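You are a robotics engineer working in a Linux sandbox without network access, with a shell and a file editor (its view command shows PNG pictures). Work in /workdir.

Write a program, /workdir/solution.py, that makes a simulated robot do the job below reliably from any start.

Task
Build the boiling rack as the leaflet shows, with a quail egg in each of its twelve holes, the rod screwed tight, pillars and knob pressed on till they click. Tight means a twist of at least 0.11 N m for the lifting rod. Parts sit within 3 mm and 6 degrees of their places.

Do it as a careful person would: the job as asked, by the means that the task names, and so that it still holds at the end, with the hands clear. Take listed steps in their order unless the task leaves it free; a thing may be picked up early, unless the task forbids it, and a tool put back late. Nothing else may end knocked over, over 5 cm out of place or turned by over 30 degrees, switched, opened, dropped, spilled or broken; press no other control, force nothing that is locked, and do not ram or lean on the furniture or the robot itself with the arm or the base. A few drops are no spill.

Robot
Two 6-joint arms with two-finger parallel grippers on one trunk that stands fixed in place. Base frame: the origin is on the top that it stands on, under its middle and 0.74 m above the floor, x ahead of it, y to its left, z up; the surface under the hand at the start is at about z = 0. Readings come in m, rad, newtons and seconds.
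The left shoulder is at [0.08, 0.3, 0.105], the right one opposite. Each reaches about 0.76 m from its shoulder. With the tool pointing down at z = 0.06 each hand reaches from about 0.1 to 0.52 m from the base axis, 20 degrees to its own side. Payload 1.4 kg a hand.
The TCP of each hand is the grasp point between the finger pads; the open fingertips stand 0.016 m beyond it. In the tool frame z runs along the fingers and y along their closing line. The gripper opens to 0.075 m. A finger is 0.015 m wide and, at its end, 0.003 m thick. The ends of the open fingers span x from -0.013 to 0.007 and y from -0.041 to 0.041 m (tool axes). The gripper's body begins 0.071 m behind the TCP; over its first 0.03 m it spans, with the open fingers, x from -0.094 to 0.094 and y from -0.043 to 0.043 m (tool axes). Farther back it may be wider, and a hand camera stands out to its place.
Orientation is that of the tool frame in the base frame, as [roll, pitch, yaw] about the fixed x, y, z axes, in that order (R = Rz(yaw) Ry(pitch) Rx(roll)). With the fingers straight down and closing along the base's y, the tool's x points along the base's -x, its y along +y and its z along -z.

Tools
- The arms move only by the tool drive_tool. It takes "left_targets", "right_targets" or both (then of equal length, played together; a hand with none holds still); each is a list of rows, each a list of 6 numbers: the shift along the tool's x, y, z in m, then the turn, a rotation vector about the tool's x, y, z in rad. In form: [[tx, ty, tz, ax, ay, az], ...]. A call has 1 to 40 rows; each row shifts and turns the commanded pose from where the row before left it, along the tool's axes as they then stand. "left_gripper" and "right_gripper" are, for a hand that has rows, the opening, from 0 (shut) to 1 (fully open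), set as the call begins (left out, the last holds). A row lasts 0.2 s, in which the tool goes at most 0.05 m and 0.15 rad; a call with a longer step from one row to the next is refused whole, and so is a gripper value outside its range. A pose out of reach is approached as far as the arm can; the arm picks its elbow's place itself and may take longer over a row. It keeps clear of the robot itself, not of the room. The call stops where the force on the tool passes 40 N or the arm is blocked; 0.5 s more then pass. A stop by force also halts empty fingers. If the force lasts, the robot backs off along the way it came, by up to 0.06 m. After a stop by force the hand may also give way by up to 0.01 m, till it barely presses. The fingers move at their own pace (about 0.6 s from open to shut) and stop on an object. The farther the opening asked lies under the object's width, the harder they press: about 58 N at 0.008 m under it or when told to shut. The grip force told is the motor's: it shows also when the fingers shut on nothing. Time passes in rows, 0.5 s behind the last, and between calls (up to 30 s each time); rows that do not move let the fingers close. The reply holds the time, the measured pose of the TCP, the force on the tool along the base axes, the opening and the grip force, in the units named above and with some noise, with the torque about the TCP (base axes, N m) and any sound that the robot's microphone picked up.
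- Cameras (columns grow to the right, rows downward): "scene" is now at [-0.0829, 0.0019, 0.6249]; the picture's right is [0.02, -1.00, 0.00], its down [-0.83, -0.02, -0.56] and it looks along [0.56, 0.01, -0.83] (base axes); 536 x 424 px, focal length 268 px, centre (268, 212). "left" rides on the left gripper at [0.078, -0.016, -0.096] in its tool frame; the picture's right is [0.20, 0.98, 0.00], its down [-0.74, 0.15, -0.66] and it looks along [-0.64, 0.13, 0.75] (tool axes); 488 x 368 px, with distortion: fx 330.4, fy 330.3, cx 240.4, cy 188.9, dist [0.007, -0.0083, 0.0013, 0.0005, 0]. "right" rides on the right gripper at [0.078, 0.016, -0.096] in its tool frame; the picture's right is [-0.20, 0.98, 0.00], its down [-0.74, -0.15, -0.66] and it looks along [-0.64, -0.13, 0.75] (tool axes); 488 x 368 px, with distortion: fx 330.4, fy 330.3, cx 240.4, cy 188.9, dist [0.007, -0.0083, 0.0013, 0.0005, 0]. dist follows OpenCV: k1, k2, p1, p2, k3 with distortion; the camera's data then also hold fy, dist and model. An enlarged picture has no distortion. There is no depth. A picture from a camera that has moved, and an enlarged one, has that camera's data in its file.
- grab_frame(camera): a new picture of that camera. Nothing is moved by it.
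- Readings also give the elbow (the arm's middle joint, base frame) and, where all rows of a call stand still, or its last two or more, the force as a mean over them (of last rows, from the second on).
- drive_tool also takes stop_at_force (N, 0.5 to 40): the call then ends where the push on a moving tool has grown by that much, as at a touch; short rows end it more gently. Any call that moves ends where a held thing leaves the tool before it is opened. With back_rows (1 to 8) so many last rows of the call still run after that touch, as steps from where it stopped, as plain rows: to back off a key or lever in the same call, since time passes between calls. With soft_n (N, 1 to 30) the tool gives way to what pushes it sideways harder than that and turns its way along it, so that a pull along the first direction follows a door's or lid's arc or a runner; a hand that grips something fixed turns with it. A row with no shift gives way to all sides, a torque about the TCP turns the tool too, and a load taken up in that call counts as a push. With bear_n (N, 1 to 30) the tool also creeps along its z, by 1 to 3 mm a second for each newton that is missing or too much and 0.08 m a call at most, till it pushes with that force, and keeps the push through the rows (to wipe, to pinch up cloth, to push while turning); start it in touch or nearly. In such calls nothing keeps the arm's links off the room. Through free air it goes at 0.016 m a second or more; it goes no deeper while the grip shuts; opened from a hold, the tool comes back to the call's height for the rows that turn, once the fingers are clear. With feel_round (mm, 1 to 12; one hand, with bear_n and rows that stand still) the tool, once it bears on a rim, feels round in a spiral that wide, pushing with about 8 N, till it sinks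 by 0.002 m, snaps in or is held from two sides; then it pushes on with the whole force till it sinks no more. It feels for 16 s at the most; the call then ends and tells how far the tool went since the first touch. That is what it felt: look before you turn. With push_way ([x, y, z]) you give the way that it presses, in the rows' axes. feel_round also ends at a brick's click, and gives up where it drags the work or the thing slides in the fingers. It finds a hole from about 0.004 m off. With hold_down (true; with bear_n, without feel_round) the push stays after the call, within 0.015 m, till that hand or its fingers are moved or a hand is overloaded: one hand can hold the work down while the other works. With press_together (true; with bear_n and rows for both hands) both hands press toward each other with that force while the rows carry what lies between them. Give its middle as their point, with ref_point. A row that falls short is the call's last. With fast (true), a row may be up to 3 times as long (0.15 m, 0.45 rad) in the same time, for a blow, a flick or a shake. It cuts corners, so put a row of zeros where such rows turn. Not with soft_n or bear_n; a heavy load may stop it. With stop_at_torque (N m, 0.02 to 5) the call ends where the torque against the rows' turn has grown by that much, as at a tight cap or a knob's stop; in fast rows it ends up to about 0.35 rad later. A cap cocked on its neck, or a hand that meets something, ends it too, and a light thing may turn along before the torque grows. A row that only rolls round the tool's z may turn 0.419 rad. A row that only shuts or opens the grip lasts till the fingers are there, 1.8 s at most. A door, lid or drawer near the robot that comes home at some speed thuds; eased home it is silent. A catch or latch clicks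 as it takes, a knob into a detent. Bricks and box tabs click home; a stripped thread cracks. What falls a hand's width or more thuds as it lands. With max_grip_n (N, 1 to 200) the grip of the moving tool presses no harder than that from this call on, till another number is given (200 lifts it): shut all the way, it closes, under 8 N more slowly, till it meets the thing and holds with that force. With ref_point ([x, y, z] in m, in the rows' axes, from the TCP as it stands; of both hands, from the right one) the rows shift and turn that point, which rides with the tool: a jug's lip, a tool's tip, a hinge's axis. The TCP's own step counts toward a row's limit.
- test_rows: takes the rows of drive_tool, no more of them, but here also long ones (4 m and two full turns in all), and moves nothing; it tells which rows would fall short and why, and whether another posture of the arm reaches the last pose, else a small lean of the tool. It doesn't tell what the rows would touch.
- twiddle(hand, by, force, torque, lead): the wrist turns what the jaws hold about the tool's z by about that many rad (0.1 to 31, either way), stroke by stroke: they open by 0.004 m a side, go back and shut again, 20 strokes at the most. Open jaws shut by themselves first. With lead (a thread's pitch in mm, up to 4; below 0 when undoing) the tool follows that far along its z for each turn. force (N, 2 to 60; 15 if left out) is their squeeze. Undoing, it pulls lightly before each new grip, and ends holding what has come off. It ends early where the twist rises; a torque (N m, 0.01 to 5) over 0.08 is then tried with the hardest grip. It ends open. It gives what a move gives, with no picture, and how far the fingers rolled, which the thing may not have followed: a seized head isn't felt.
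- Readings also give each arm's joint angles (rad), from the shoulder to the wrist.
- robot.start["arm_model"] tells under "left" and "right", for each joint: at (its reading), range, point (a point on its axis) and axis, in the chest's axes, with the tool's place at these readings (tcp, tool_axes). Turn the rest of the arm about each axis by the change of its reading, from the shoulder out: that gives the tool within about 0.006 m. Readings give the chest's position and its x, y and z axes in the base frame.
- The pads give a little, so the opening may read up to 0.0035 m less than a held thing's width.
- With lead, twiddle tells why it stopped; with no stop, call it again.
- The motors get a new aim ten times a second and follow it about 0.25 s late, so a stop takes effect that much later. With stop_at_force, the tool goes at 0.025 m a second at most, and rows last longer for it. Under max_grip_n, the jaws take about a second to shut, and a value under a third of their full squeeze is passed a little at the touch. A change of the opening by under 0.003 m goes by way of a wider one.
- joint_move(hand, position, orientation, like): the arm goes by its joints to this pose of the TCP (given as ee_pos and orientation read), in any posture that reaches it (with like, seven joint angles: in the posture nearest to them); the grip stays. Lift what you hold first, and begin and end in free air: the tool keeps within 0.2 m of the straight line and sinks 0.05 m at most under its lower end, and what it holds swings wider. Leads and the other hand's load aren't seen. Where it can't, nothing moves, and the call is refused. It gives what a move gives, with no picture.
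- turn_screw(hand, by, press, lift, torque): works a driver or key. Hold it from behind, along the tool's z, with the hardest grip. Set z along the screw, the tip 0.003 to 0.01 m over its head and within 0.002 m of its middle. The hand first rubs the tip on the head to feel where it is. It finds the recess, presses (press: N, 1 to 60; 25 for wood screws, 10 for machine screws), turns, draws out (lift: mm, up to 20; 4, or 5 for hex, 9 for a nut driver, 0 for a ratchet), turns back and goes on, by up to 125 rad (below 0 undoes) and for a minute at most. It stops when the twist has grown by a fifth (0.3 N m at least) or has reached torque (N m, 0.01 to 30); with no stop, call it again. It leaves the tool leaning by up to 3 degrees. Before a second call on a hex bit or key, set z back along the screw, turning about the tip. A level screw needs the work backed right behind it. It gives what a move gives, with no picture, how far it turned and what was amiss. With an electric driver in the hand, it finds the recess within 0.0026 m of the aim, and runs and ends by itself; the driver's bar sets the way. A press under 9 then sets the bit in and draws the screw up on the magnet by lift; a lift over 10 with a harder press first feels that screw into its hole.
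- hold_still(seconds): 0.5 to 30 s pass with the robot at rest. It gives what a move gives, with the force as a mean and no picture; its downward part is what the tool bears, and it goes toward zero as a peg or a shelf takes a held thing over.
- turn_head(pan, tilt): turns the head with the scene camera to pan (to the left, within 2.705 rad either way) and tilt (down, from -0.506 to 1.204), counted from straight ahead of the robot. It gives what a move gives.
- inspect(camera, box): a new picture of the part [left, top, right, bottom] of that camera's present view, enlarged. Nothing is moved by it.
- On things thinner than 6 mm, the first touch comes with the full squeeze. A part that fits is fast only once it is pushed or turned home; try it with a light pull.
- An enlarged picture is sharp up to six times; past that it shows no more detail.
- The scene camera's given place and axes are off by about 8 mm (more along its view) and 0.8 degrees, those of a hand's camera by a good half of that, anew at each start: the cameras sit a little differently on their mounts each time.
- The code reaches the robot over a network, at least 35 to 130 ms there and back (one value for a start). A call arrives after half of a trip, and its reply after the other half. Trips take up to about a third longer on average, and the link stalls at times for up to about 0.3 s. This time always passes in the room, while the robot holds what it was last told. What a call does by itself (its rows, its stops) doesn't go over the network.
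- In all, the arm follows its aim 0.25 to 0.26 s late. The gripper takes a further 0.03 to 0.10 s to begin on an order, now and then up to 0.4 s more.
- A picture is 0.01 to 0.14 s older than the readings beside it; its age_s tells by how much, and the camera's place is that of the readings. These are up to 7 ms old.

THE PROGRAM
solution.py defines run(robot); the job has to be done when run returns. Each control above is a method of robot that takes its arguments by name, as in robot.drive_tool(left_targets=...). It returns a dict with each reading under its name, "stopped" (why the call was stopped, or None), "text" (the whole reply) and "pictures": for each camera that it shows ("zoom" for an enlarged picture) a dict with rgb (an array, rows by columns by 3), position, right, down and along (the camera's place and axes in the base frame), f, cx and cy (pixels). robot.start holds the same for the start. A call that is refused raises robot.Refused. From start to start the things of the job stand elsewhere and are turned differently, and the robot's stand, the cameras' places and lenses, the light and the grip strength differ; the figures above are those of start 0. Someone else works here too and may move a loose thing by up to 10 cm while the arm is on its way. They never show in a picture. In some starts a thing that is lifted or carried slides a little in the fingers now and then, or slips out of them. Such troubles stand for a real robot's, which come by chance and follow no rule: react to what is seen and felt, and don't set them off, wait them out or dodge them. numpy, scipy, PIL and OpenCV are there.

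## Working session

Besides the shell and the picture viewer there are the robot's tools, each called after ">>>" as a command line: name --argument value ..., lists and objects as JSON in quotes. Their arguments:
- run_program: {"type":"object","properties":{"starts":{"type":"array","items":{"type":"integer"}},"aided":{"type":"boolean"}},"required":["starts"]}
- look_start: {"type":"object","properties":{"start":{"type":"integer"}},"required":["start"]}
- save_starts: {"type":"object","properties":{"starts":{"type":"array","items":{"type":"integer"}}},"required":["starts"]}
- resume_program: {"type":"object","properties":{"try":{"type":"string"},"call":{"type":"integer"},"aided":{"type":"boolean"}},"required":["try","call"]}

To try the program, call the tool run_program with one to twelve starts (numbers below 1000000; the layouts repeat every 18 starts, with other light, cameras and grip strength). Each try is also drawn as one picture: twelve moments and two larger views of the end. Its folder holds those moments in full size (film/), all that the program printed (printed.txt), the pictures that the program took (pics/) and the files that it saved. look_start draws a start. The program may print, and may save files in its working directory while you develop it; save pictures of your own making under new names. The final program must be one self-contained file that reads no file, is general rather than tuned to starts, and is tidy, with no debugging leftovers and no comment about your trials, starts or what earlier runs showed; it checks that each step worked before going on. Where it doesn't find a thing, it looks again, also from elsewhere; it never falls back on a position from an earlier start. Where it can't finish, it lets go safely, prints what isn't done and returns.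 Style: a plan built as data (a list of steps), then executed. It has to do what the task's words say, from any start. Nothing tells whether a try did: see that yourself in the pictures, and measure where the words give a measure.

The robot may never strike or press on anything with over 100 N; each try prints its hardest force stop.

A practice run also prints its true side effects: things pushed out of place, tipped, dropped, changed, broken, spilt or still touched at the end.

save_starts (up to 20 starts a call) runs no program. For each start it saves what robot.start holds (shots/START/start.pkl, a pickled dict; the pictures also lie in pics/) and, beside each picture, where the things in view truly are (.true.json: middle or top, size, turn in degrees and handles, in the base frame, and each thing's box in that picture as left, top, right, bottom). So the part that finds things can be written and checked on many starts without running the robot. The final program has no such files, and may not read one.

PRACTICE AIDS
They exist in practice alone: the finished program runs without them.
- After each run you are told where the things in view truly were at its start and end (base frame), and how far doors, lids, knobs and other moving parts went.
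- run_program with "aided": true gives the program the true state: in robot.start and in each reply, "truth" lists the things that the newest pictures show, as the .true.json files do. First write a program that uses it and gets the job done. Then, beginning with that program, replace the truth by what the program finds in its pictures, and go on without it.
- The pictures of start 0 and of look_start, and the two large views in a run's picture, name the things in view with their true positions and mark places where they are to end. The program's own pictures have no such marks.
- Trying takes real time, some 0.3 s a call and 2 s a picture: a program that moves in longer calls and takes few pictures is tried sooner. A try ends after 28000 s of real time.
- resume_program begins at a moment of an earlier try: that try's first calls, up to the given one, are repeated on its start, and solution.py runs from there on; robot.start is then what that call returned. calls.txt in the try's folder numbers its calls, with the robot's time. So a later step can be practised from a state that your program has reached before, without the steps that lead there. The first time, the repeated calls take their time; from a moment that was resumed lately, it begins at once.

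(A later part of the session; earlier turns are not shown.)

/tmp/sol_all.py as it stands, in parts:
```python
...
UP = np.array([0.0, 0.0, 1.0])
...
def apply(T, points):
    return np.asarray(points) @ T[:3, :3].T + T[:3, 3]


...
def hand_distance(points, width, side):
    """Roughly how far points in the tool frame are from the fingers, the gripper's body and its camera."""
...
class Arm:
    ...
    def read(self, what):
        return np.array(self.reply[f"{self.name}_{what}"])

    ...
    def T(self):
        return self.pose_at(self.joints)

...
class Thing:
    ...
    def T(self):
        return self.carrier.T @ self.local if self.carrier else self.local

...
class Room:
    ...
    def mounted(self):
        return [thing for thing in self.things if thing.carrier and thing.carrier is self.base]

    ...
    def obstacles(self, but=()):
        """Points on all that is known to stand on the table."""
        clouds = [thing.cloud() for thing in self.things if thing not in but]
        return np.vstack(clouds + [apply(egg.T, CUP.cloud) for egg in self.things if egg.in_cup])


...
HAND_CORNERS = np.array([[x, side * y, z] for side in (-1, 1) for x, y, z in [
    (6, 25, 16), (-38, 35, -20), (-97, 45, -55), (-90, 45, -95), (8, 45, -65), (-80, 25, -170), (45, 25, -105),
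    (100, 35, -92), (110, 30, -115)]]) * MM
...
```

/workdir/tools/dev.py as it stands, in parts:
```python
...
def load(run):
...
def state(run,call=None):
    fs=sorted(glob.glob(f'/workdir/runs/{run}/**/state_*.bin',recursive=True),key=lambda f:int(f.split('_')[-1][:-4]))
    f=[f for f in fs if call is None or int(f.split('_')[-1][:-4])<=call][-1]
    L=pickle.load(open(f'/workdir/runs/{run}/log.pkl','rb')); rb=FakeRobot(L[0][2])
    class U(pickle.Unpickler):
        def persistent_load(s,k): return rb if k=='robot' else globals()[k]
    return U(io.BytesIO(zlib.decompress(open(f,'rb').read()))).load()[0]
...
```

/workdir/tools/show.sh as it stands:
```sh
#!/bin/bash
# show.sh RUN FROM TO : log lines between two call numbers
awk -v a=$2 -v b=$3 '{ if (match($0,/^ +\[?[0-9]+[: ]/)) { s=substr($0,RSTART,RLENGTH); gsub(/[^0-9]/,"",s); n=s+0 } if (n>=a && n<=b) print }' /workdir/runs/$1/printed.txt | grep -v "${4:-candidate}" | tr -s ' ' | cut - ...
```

```bash
cd /workdir && for s in 44 46 53 55; do echo == $s; grep -B3 "Trouble.*isn't where it should" runs/021_start$s/printed.txt | grep "see \|plan" | tr -s ' ' | cut -c1-135; done; tools/show.sh 021_start55 240 254 "candidate\|pick error\|speck" 130; tools/show.sh 021_start46 812 823 "candidate\|pick error\|speck" 130 | tail -6;  python3 tools/changes.py 021_start53 6
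```

```text
== 44
 366: see upper tier share 1.0 321 agree 0.717 off [-0. -0.01 -0. -0. -0.01 0. ] pinch [ 19.73 -25.39 37.98]
 368: see upper tier share 0.032 11 agree -0.012 off [-0.88 -0.35 1.13 0.5 0.44 0.21] pinch [ 3.5 -0.35 5.3 ]
 437: plan rod [ 0.41 -0.27 0.07] 2.412 right [ 0. 18.] [0.21 0.05 0.01]
 440: see rod share 0.337 102 agree 0.257 off [-3.37 -1.88 -2.56 -0. 0. -0. ] pinch [10.89 -1.64 34.34]
== 46
 368: plan upper tier [0.44 0.3 0. ] 1.46 left [0. 0.] [0.25 0.03 0.06]
 370: see upper tier share 0.123 37 agree 0.076 off [ 0.26 0.21 -0.2 -0.3 0.15 -0.34] pinch [19.83 8.84 36.04]
== 53
 104: plan pillar [ 0.26 -0.45 0.03] 2.031 right [330. 12.] [0.38 0. 0.01]
 106: see pillar share 0.351 112 agree 0.275 off [-5.6 -4.72 -1.63 -0. 0. 0. ] pinch [12.86 -5.21 68.45]
 108: see pillar share 0.344 138 agree 0.249 off [ 2.29 0.87 -0.41 -0. 0. 0. ] pinch [-1.25 1.19 11.57]
 153: plan pillar [ 0.26 -0.45 0.03] 2.031 right [330. 12.] [0.38 0. 0.01]
 155: see pillar share 0.428 137 agree 0.304 off [-5.37 -4.57 -1.11 -0. 0. -0. ] pinch [14.63 -6.65 63.48]
 157: see pillar share 0.363 148 agree 0.235 off [-0.33 0.94 0.06 -0. 0. 0. ] pinch [-1.2 0.93 10.5 ]
== 55
 460: plan upper tier [0.45 0.17 0. ] 2.703 left [285. 18.] [ 0.37 -0.05 0.06]
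 463: see upper tier share 0.191 51 agree 0.169 off [-0.17 0.11 0.36 0.05 0.26 -0.07] pinch [ 24.79 -16.18 24.4 ]
 241: see pillar share 0.822 314 agree 0.525 off [ 0.35 -0.02 1.58 -0. 0. 0.04] pinch [ 0.55 -0.61 13.67]
 243: see pillar share 0.832 318 agree 0.526 off [ 0.21 0.46 0.19 -0. 0. 0.08] pinch [ 1.1 -0.69 13.15]
 244: gripped 12.1 57.4
 246: see pillar share 0.842 230 agree 0.508 off [ 0.3 -0.74 0.1 -0.29 0. 0.14] pinch [ 0.6 -0.48 13.7 ]
 248: see pillar share 0.793 215 agree 0.579 off [-0.32 0.22 -0.91 0.23 0.12 -0. ] pinch [ 0.09 -0.34 14.48]
 [249 drive_tool] the left forearm leant on something, up to 5 N
 [250 drive_tool] the left forearm leant on something, up to 5 N
 [251 drive_tool] the left forearm leant on something, up to 5 N
 251: plan pillar [ 0.15 -0. 0.03] 1.293 right [75. 0.] [ 0.33 -0.11 0.01]
 254: see pillar share 0.735 225 agree 0.458 off [ 3.61 5.06 -0.75 0. 0. 0. ] pinch [-5.48 1.06 68. ]
 815: see knob share 0.72 402 agree 0.468 off [-0.05 -0.38 0.19 -0. 0. 0. ] pinch [1.44 0.97 7.82]
 816: gripped 29.9 59.3
 818: see knob share 0.835 406 agree 0.571 off [-2.35 0.23 -0.22 -0.94 -0.23 -0. ] pinch [ 1.1 -0.58 8.1 ]
 [819 drive_tool] left hand out of reach, approached as far as the arm can: row 3 (row 3: the arm would meet the other arm; short 
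Trouble in the step 'press the knob onto the rod': the left arm was stopped on its way
 [821 drive_tool] left hand out of reach, approached as far as the arm can: row 1 (row 1: the arm would meet the other arm; short 
== 021_start53
309-310 egg [249, 210, 23] d[0, 0, 0] yaw-5 tilt 90>90
309-310 egg [297, 194, 23] d[0, -1, 0] yaw-19 tilt 90>90
309-310 egg [234, 162, 23] d[0, 0, 0] yaw+14 tilt 90>90
309-310 egg [218, 115, 23] d[0, 0, 0] yaw+63 tilt 90>90
309-310 egg [266, 99, 23] d[0, -1, 0] yaw-22 tilt 90>90
310-311 egg [296, 194, 23] d[-1, 0, 0] yaw-6 tilt 90>90 199
```

```bash
cd /workdir && python3 tools/pic.py 3 0.9 021 44:368 46:370 55:463 44:440 53:106 53:108
```

```text
(no output)
```

View /tmp/m.png

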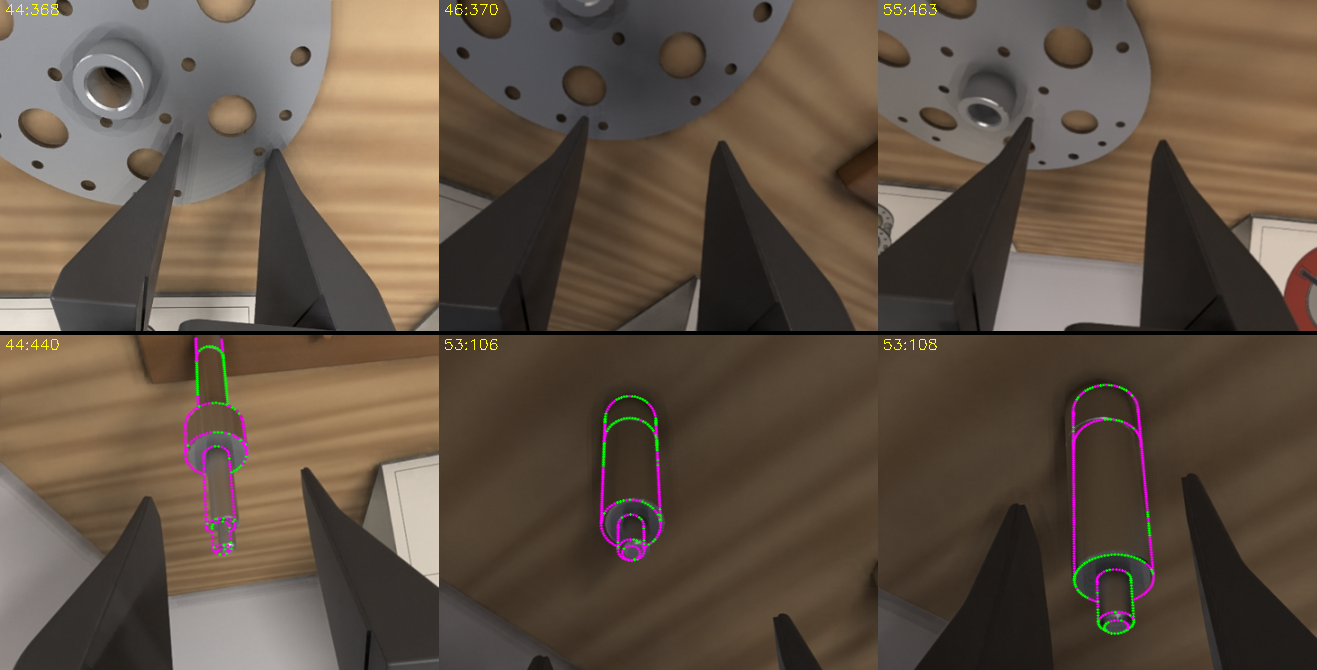

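```bash
cd /workdir && export OMP_NUM_THREADS=1 && cat > /tmp/a.py <<'E'
exec(open('/workdir/tools/dev.py').read())
for s in (38,39,40,44,46,47,48,50,51,52,53,55):
    L=pickle.load(open(f'runs/021_start{s}/log.pkl','rb')); last={}; rep=L[0][2]
    for i,l in enumerate(L):
        if 'left_ee_pos' in l[2]: rep=l[2]
        for t in l[2].get('truth') or []:
            if t['name'] in('upper egg tier','egg rack base','rack knob','lifting rod'):
                c=np.array(t['centre']); p=last.get(t['name'])
                if p is not None and norm(c-p[1])>0.01 and abs(c[2]-p[1][2])<0.002 and max(rep['left_finger_force'],rep['right_finger_force'])<3: print(s,p[0],i,t['name'],(c-p[1])*1000,t['yaw']-p[2])
                last[t['name']]=(i,c,t['yaw'])
L=pickle.load(open('runs/021_start55/log.pkl','rb'))
room=state('021_start55',249); arm=room.arms[0]; arm.reply=L[249][2]; T=arm.T
print(arm.joints,T[:3,3],T[:3,2]); print(apply(T,HAND_CORNERS)[[2,3,5,7,8,11,12,14,16,17]]); print('wrist',apply(T,[-0.044,0,-0.165]),arm.read('elbow'))
cl=room.obstacles(); d=hand_distance(apply(inv(T),cl),0.014,1); print(d.min(),cl[d.argmin()],apply(inv(T),cl[d.argmin()]))
print([l for l in open('runs/021_start55/calls.txt') if l.startswith('249')][0][:100])
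E
python3 /tmp/a.py; ls runs/021_start55/film | tr '\n' ' '
```

```text
39 42 43 egg rack base [-53.   1.   0.] -5.0
44 364 365 upper egg tier [-32. -36.   0.] 1.0
44 366 367 upper egg tier [-18. -20.   0.] 0.0
46 368 369 upper egg tier [-32. -49.   0.] 0.0
55 461 462 upper egg tier [ 10. -47.   0.] -1.0
[0.785 0.595 1.784 1.274 0.831 0.846] [0.164 0.001 0.045] [-0.709 -0.191 -0.679]
[[ 0.279 -0.016  0.012]
 [ 0.302 -0.01   0.044]
 [ 0.344  0.022  0.102]
 [ 0.172 -0.031  0.182]
 [ 0.181 -0.023  0.205]
 [ 0.256  0.071  0.011]
 [ 0.28   0.077  0.043]
 [ 0.331  0.071  0.102]
 [ 0.155  0.037  0.181]
 [ 0.166  0.035  0.204]]
wrist [0.31  0.04  0.125] [0.177 0.183 0.324]
0.012602195828075854 [ 0.298 -0.016  0.015] [-0.108 -0.049 -0.071]
249 330.6 s drive_tool

00_0s.png 01_31s.png 02_129s.png 03_165s.png 04_231s.png 05_328s.png 06_455s.png 07_622s.png 08_816s.png 09_957s.png 10_1119s.png 11_1302s.png 
```

```bash
cd /workdir && export OMP_NUM_THREADS=1 && cat > /tmp/a.py <<'E'
exec(open('/workdir/tools/dev.py').read())
L=pickle.load(open('runs/021_start55/log.pkl','rb'))
room=state('021_start55',249); arm=room.arms[0]; arm.reply=L[249][2]; T=arm.T
for t in room.mounted(): p=apply(t.T,UP*0.056); print(p,apply(inv(T),p),hand_distance(apply(inv(T),p),0.014,1))
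for c in (247,249,250,251): print(c,L[c][2]['left_ft_force'],L[c][2]['left_torque'],[(t['name'][-6:],t['centre']) for t in L[c][2].get('truth') or [] if 'pillar' in t['name'] or 'base' in t['name']])
a=cv2.imread('runs/021_start55/film/05_328s.png'); b=cv2.imread('runs/020_start26/film/10_68s.png')
cv2.imwrite('/tmp/m.png',np.hstack([cv2.resize(a[90:280,200:420],None,fx=2.5,fy=2.5,interpolation=cv2.INTER_CUBIC),cv2.resize(b[80:270,260:480],None,fx=2.5,fy=2.5,interpolation=cv2.INTER_CUBIC)]))
E
python3 /tmp/a.py
```

```text
[0.333 0.007 0.071] [-0.093 -0.037 -0.138] 0.021280013675553263
[ 0.435 -0.05   0.071] [-0.152 -0.118 -0.2  ] 0.11967014755682186
247 [-0.7, -0.4, 0.6] [0.03, -0.03, -0.01] [('k base', [0.356, -0.04, 0.016]), ('pillar', [0.424, -0.039, 0.043]), ('pillar', [0.142, 0.014, 0.048])]
249 [-0.1, -0.1, 2.3] [0.03, 0.02, 0.0] [('k base', [0.356, -0.04, 0.016]), ('pillar', [0.424, -0.039, 0.043]), ('pillar', [0.144, 0.011, 0.028])]
250 [0.9, -0.3, 1.9] [0.05, 0.01, -0.06] [('k base', [0.356, -0.04, 0.016]), ('pillar', [0.424, -0.039, 0.043]), ('pillar', [0.145, 0.011, 0.028])]
251 [-0.2, 0.5, -0.9] [0.0, -0.07, -0.06] [('k base', [0.356, -0.04, 0.016]), ('pillar', [0.424, -0.039, 0.043]), ('pillar', [0.145, 0.011, 0.028])]
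```

View /tmp/m.png

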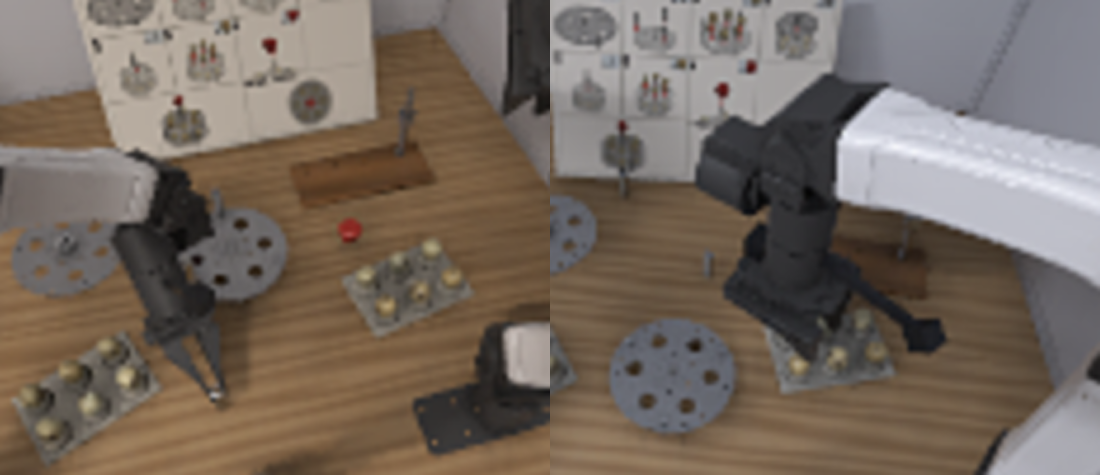

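```bash
cd /workdir && wc -l src/*.py
```

```text
   97 src/10_geometry.py
  150 src/20_shapes.py
  296 src/30_vision.py
  252 src/40_arm.py
  321 src/50_room.py
  126 src/60_moves.py
  445 src/70_hands.py
  124 src/80_steps.py
 1811 total
```

```bash
cd /workdir && cat src/10_*.py src/20_*.py
```

```text
"""Builds the quail egg boiling rack: pillars, six eggs, upper tier, rod, six eggs, knob.

The hole pattern of the rack's plates serves as a gauge. It levels the head camera, calibrates both
arms, and tells where a hand is while it sets a part in. Lengths are in metres, poses are 4x4 matrices.
"""
from collections import namedtuple
from functools import cached_property

import cv2
import numpy as np
from numpy.linalg import inv, norm
from scipy.ndimage import median_filter
from scipy.optimize import least_squares, linear_sum_assignment
from scipy.spatial import cKDTree
from scipy.spatial.transform import Rotation

MM = 0.001
DEG = np.pi / 180
UP = np.array([0.0, 0.0, 1.0])


class Trouble(Exception):
    """A step did not work this time."""


# ---------------------------------------------------------------- geometry

def rot(vector):
    return cv2.Rodrigues(np.array(vector, float))[0]


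def rotvec(matrix):
    return Rotation.from_matrix(matrix).as_rotvec()


def pose(shift=(0, 0, 0), turn=(0, 0, 0)):
    T = np.eye(4)
    T[:3, :3], T[:3, 3] = rot(turn), shift
    return T


def apply(T, points):
    return np.asarray(points) @ T[:3, :3].T + T[:3, 3]


def moved(T, shift=(0, 0, 0), turn=(0, 0, 0)):
    """T shifted, and turned about its own origin, along the outer frame's axes."""
    out = T.copy()
    out[:3, :3] = rot(turn) @ T[:3, :3]
    out[:3, 3] += shift
    return out


def turned_about(point, angle):
    """A turn round the upright through point."""
    return pose(point, UP * angle) @ pose(-point)


def between(A, B):
    """The shift and turn that take pose A to pose B."""
    return np.r_[B[:3, 3] - A[:3, 3], rotvec(B[:3, :3] @ A[:3, :3].T)]


def unit(v):
    return v / np.maximum(norm(v, axis=-1, keepdims=True), 1e-12)


def ring(radius, angles, z=0.0):
    return np.stack(np.broadcast_arrays(radius * np.cos(angles), radius * np.sin(angles), z), -1)


def around(count):
    return np.arange(count) * 2 * np.pi / count


def heading(v):
    return np.arctan2(v[1], v[0])


def wrapped(angle):
    return (angle + np.pi) % (2 * np.pi) - np.pi


def tilt(T):
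    return np.arccos(np.clip(T[2, 2], -1, 1))


def along(origin, axis):
    """A pose at origin whose z points along axis."""
    swing = np.cross(UP, axis) + [1e-9, 0, 0]
    return pose(origin, unit(swing) * np.arctan2(norm(swing), axis[2]))


def levelled(T, z):
    return pose([T[0, 3], T[1, 3], z], UP * heading(T[:, 0]))


# ---------------------------------------------------------------- the shapes of the parts

class Turned:
    """A solid of revolution about z, given as (radius, height) corners in mm from the foot up."""

    def __init__(self, name, profile):
        self.name = name
        self.r, self.z = np.array(profile, float).T * MM
        self.height, self.radius = self.z[-1], self.r.max()

    def radius_at(self, z):
        return np.interp(z, self.z + np.arange(len(self.z)) * 1e-9, self.r)

    def contains(self, points, margin=0.0):
        z = points[..., 2]
        return ((z > self.z[0] - margin) & (z < self.height + margin)
                & (np.hypot(points[..., 0], points[..., 1]) < self.radius_at(z) + margin))

    def edges(self, eye, step):
        """Points on the outline and on the creases as seen from eye, and the edges' directions there."""
        points, ways = [], []
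        for r0, z0, r1, z1 in zip(self.r, self.z, self.r[1:], self.z[1:]):
            if z1 - z0 < 1e-6:
                continue
            cosine = (r0 + (r1 - r0) / (z1 - z0) * (eye[2] - z0)) / max(np.hypot(*eye[:2]), 1e-9)
            count = int((z1 - z0) / step)
            for side in (-1, 1) if abs(cosine) < 1 and count else ():
                angle = heading(eye) + side * np.arccos(cosine)
                low, high = ring(r0, angle, z0), ring(r1, angle, z1)
                points.append(low + np.outer((np.arange(count) + 0.5) / count, high - low))
                ways.append(np.tile(unit(high - low), (count, 1)))
        for r, z in zip(self.r, self.z):
            angles = around(int(2 * np.pi * r / step) + 1)
            points.append(ring(r, angles, z))
            ways.append(ring(1, angles + np.pi / 2))
        points, ways = np.vstack(points), np.vstack(ways)
        seen = ~self.contains(sight_lines(points, eye, 0.7 * MM, 60), -0.1 * MM).any(1)
        return points[seen], ways[seen]

    @cached_property
    def cloud(self):
        levels = np.linspace(self.z[0], self.height, int((self.height - self.z[0]) / (6 * MM)) + 2)
        return np.vstack([ring(self.radius_at(z), around(10), z) for z in levels])


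class Egg(Turned):
    """An egg on its pointed end: an ellipsoid that tapers toward the foot."""

    def __init__(self, name, radius, height, taper):
        up = np.sin(np.linspace(-np.pi / 2, np.pi / 2, 121))
        super().__init__(name, np.c_[radius * np.sqrt(1 - up ** 2) * (1 + taper * up), height / 2 * (1 + up)])
        self.facing = np.arctan2(-np.gradient(self.r), np.gradient(self.z))

    def surface(self, normals):
        r, z = (np.interp(np.arcsin(normals[:, 2]), self.facing, values) for values in (self.r, self.z))
        return ring(r, heading(normals.T), z)

    def edges(self, eye, step):
        sight = eye - UP * self.height / 2
        outward = apply(along([0, 0, 0], unit(sight)), ring(1, around(int(2 * np.pi * self.radius / step))))
        return self.surface(unit(outward + sight * self.radius / (sight @ sight))), np.cross(unit(sight), outward)


class Plate:
    """A perforated disc of the rack, with its origin in the middle of its upper face."""
    radius, thickness, height = 78 * MM, 3 * MM, 0.0

    def __init__(self, name, more_holes, bosses):
        self.name, self.bosses = name, bosses
        six = around(6)
        drains = np.vstack([ring(26 * MM, six + 30 * DEG), ring(69 * MM, six - 9 * DEG), ring(69 * MM, six + 9 * DEG)])
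        self.holes = [(p, 10.5 * MM) for p in EGG_HOLES] + [(p, 2.75 * MM) for p in drains] + more_holes

    def contains(self, points, margin=0.0):
        z = points[..., 2]
        inside = (z < 0) & (z > -self.thickness - margin) & (norm(points[..., :2], axis=-1) < self.radius + margin)
        for place, boss in self.bosses:
            inside |= boss.contains(points - place, margin)
        return inside

    def edges(self, eye, step):
        """Points on the rims of the holes and of the disc; seen from above, the metal lies right of each way."""
        points, ways = [], []
        for centre, radius in self.holes + [(np.zeros(3), -self.radius)]:
            angles = around(60 if radius < 0 else max(10, int(2 * np.pi * radius / max(step, 2 * MM))))
            points.append(centre + ring(radius, angles))
            ways.append(ring(1, angles + np.pi / 2))
        points, ways = np.vstack(points), np.vstack(ways)
        seen = ~self.contains(sight_lines(points, eye, 2 * MM, 25), 0.5 * MM).any(1)
        return points[seen], ways[seen]

    @cached_property
    def cloud(self):
        disc = [ring(r, around(int(r / (1.3 * MM))), z) for r in np.linspace(13 * MM, self.radius, 6)
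                for z in (0, -self.thickness)]
        return np.vstack(disc + [place + boss.cloud for place, boss in self.bosses])


def sight_lines(points, eye, step, count):
    """For each point, count samples on its way toward the eye."""
    return points[:, None] + unit(eye - points)[:, None] * (np.arange(1, count + 1) * step)[:, None]


def hand_distance(points, width, side):
    """Roughly how far points in the tool frame are from the fingers, the gripper's body and its camera."""
    x, y, z = np.moveaxis(points, -1, 0) / MM
    levels = [-70, -55, -40, -20, -5, 16]
    back = np.interp(z, levels, [-97, -97, -58, -38, -25, -4])
    inner = np.interp(z, levels, [5, 4.5, 3.5, 2.3, 1.2, 0]) + width / MM / 2
    outer = np.interp(z, levels, [30, 30, 24, 15, 9, 3]) + width / MM / 2

    def outside(*gaps):
        gaps = np.array(gaps)
        return norm(np.maximum(gaps, 0), axis=0) + np.minimum(gaps.max(0), 0)

    finger = outside(np.maximum(x - 6.5, 0.7 * (back - x)), np.maximum(inner - abs(y), abs(y) - outer),
                     abs(z + 27) - 43)
    body = outside(abs(x + 44) - 52, abs(y) - 45, abs(z + 80) - 15)
    wrist = outside(np.hypot(x + 44, y) - 40, abs(z + 150) - 55)
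    bar = outside(abs(x - 30) - 55, abs(y + 10 * side) - 16, abs(z + 122) - 18)
    camera = norm([x - 87, y + 18 * side, z + 107], axis=0) - 23
    return np.min([finger, body, wrist, bar, camera], 0) * MM


POSTS = np.array([[60, y, z, 62] for y in (-300, 300) for z in (60, 100)]  # balls round the robot's fixed parts
                 + [[10 - 0.3 * z, 0, z, 50 if z < 70 else 25] for z in range(20, 300, 40)]) * MM
EGG_HOLES = ring(48 * MM, around(6))
PEG_PLACES = ring(68 * MM, around(3) + 90 * DEG)
PEG = Turned("peg", [(3, 0), (3, 9), (2, 10)])
STUD = Turned("stud", [(3, 0), (3, 15), (2, 16)])
HUB = Turned("hub", [(12, 0), (12, 16.7)])
BASE = Plate("base", [], [(place, PEG) for place in PEG_PLACES] + [(np.zeros(3), STUD)])
TIER = Plate("upper tier", [(place, 3.9 * MM) for place in PEG_PLACES], [(np.zeros(3), HUB)])
PILLAR = Turned("pillar", [(7, 0), (7, 11), (7, 46), (3, 46), (3, 55), (2, 56)])
ROD = Turned("rod", [(6.5, 0), (6.5, 19), (6.5, 66), (12, 66), (12, 82), (5, 82), (5, 115), (3, 115), (3, 124), (2, 125)])
KNOB = Turned("knob", [(11, 0), (11, 14), (16, 14), (16, 23), (12, 26)])
EGG = Egg("egg", 13.24, 33.6, 0.135)
CUP = Turned("cup", [(19, -6), (15, 8)])  # of the egg holder, from its egg's foot

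BASE_TOP = 15 * MM  # heights over the table
BOARD_TOP = 8 * MM
EGG_IN_CUP = 5.7 * MM

EGG_SEATS = EGG_HOLES - UP * 8 * MM  # places of a part's origin on the part that holds it
TIER_SEAT = UP * 49 * MM
KNOB_SEAT = UP * 115 * MM
EGG_PLACES = np.vstack([EGG_SEATS, EGG_SEATS + TIER_SEAT])
THREAD, PITCH, TIGHT = 5.5 * MM, 1 * MM, 0.11
```

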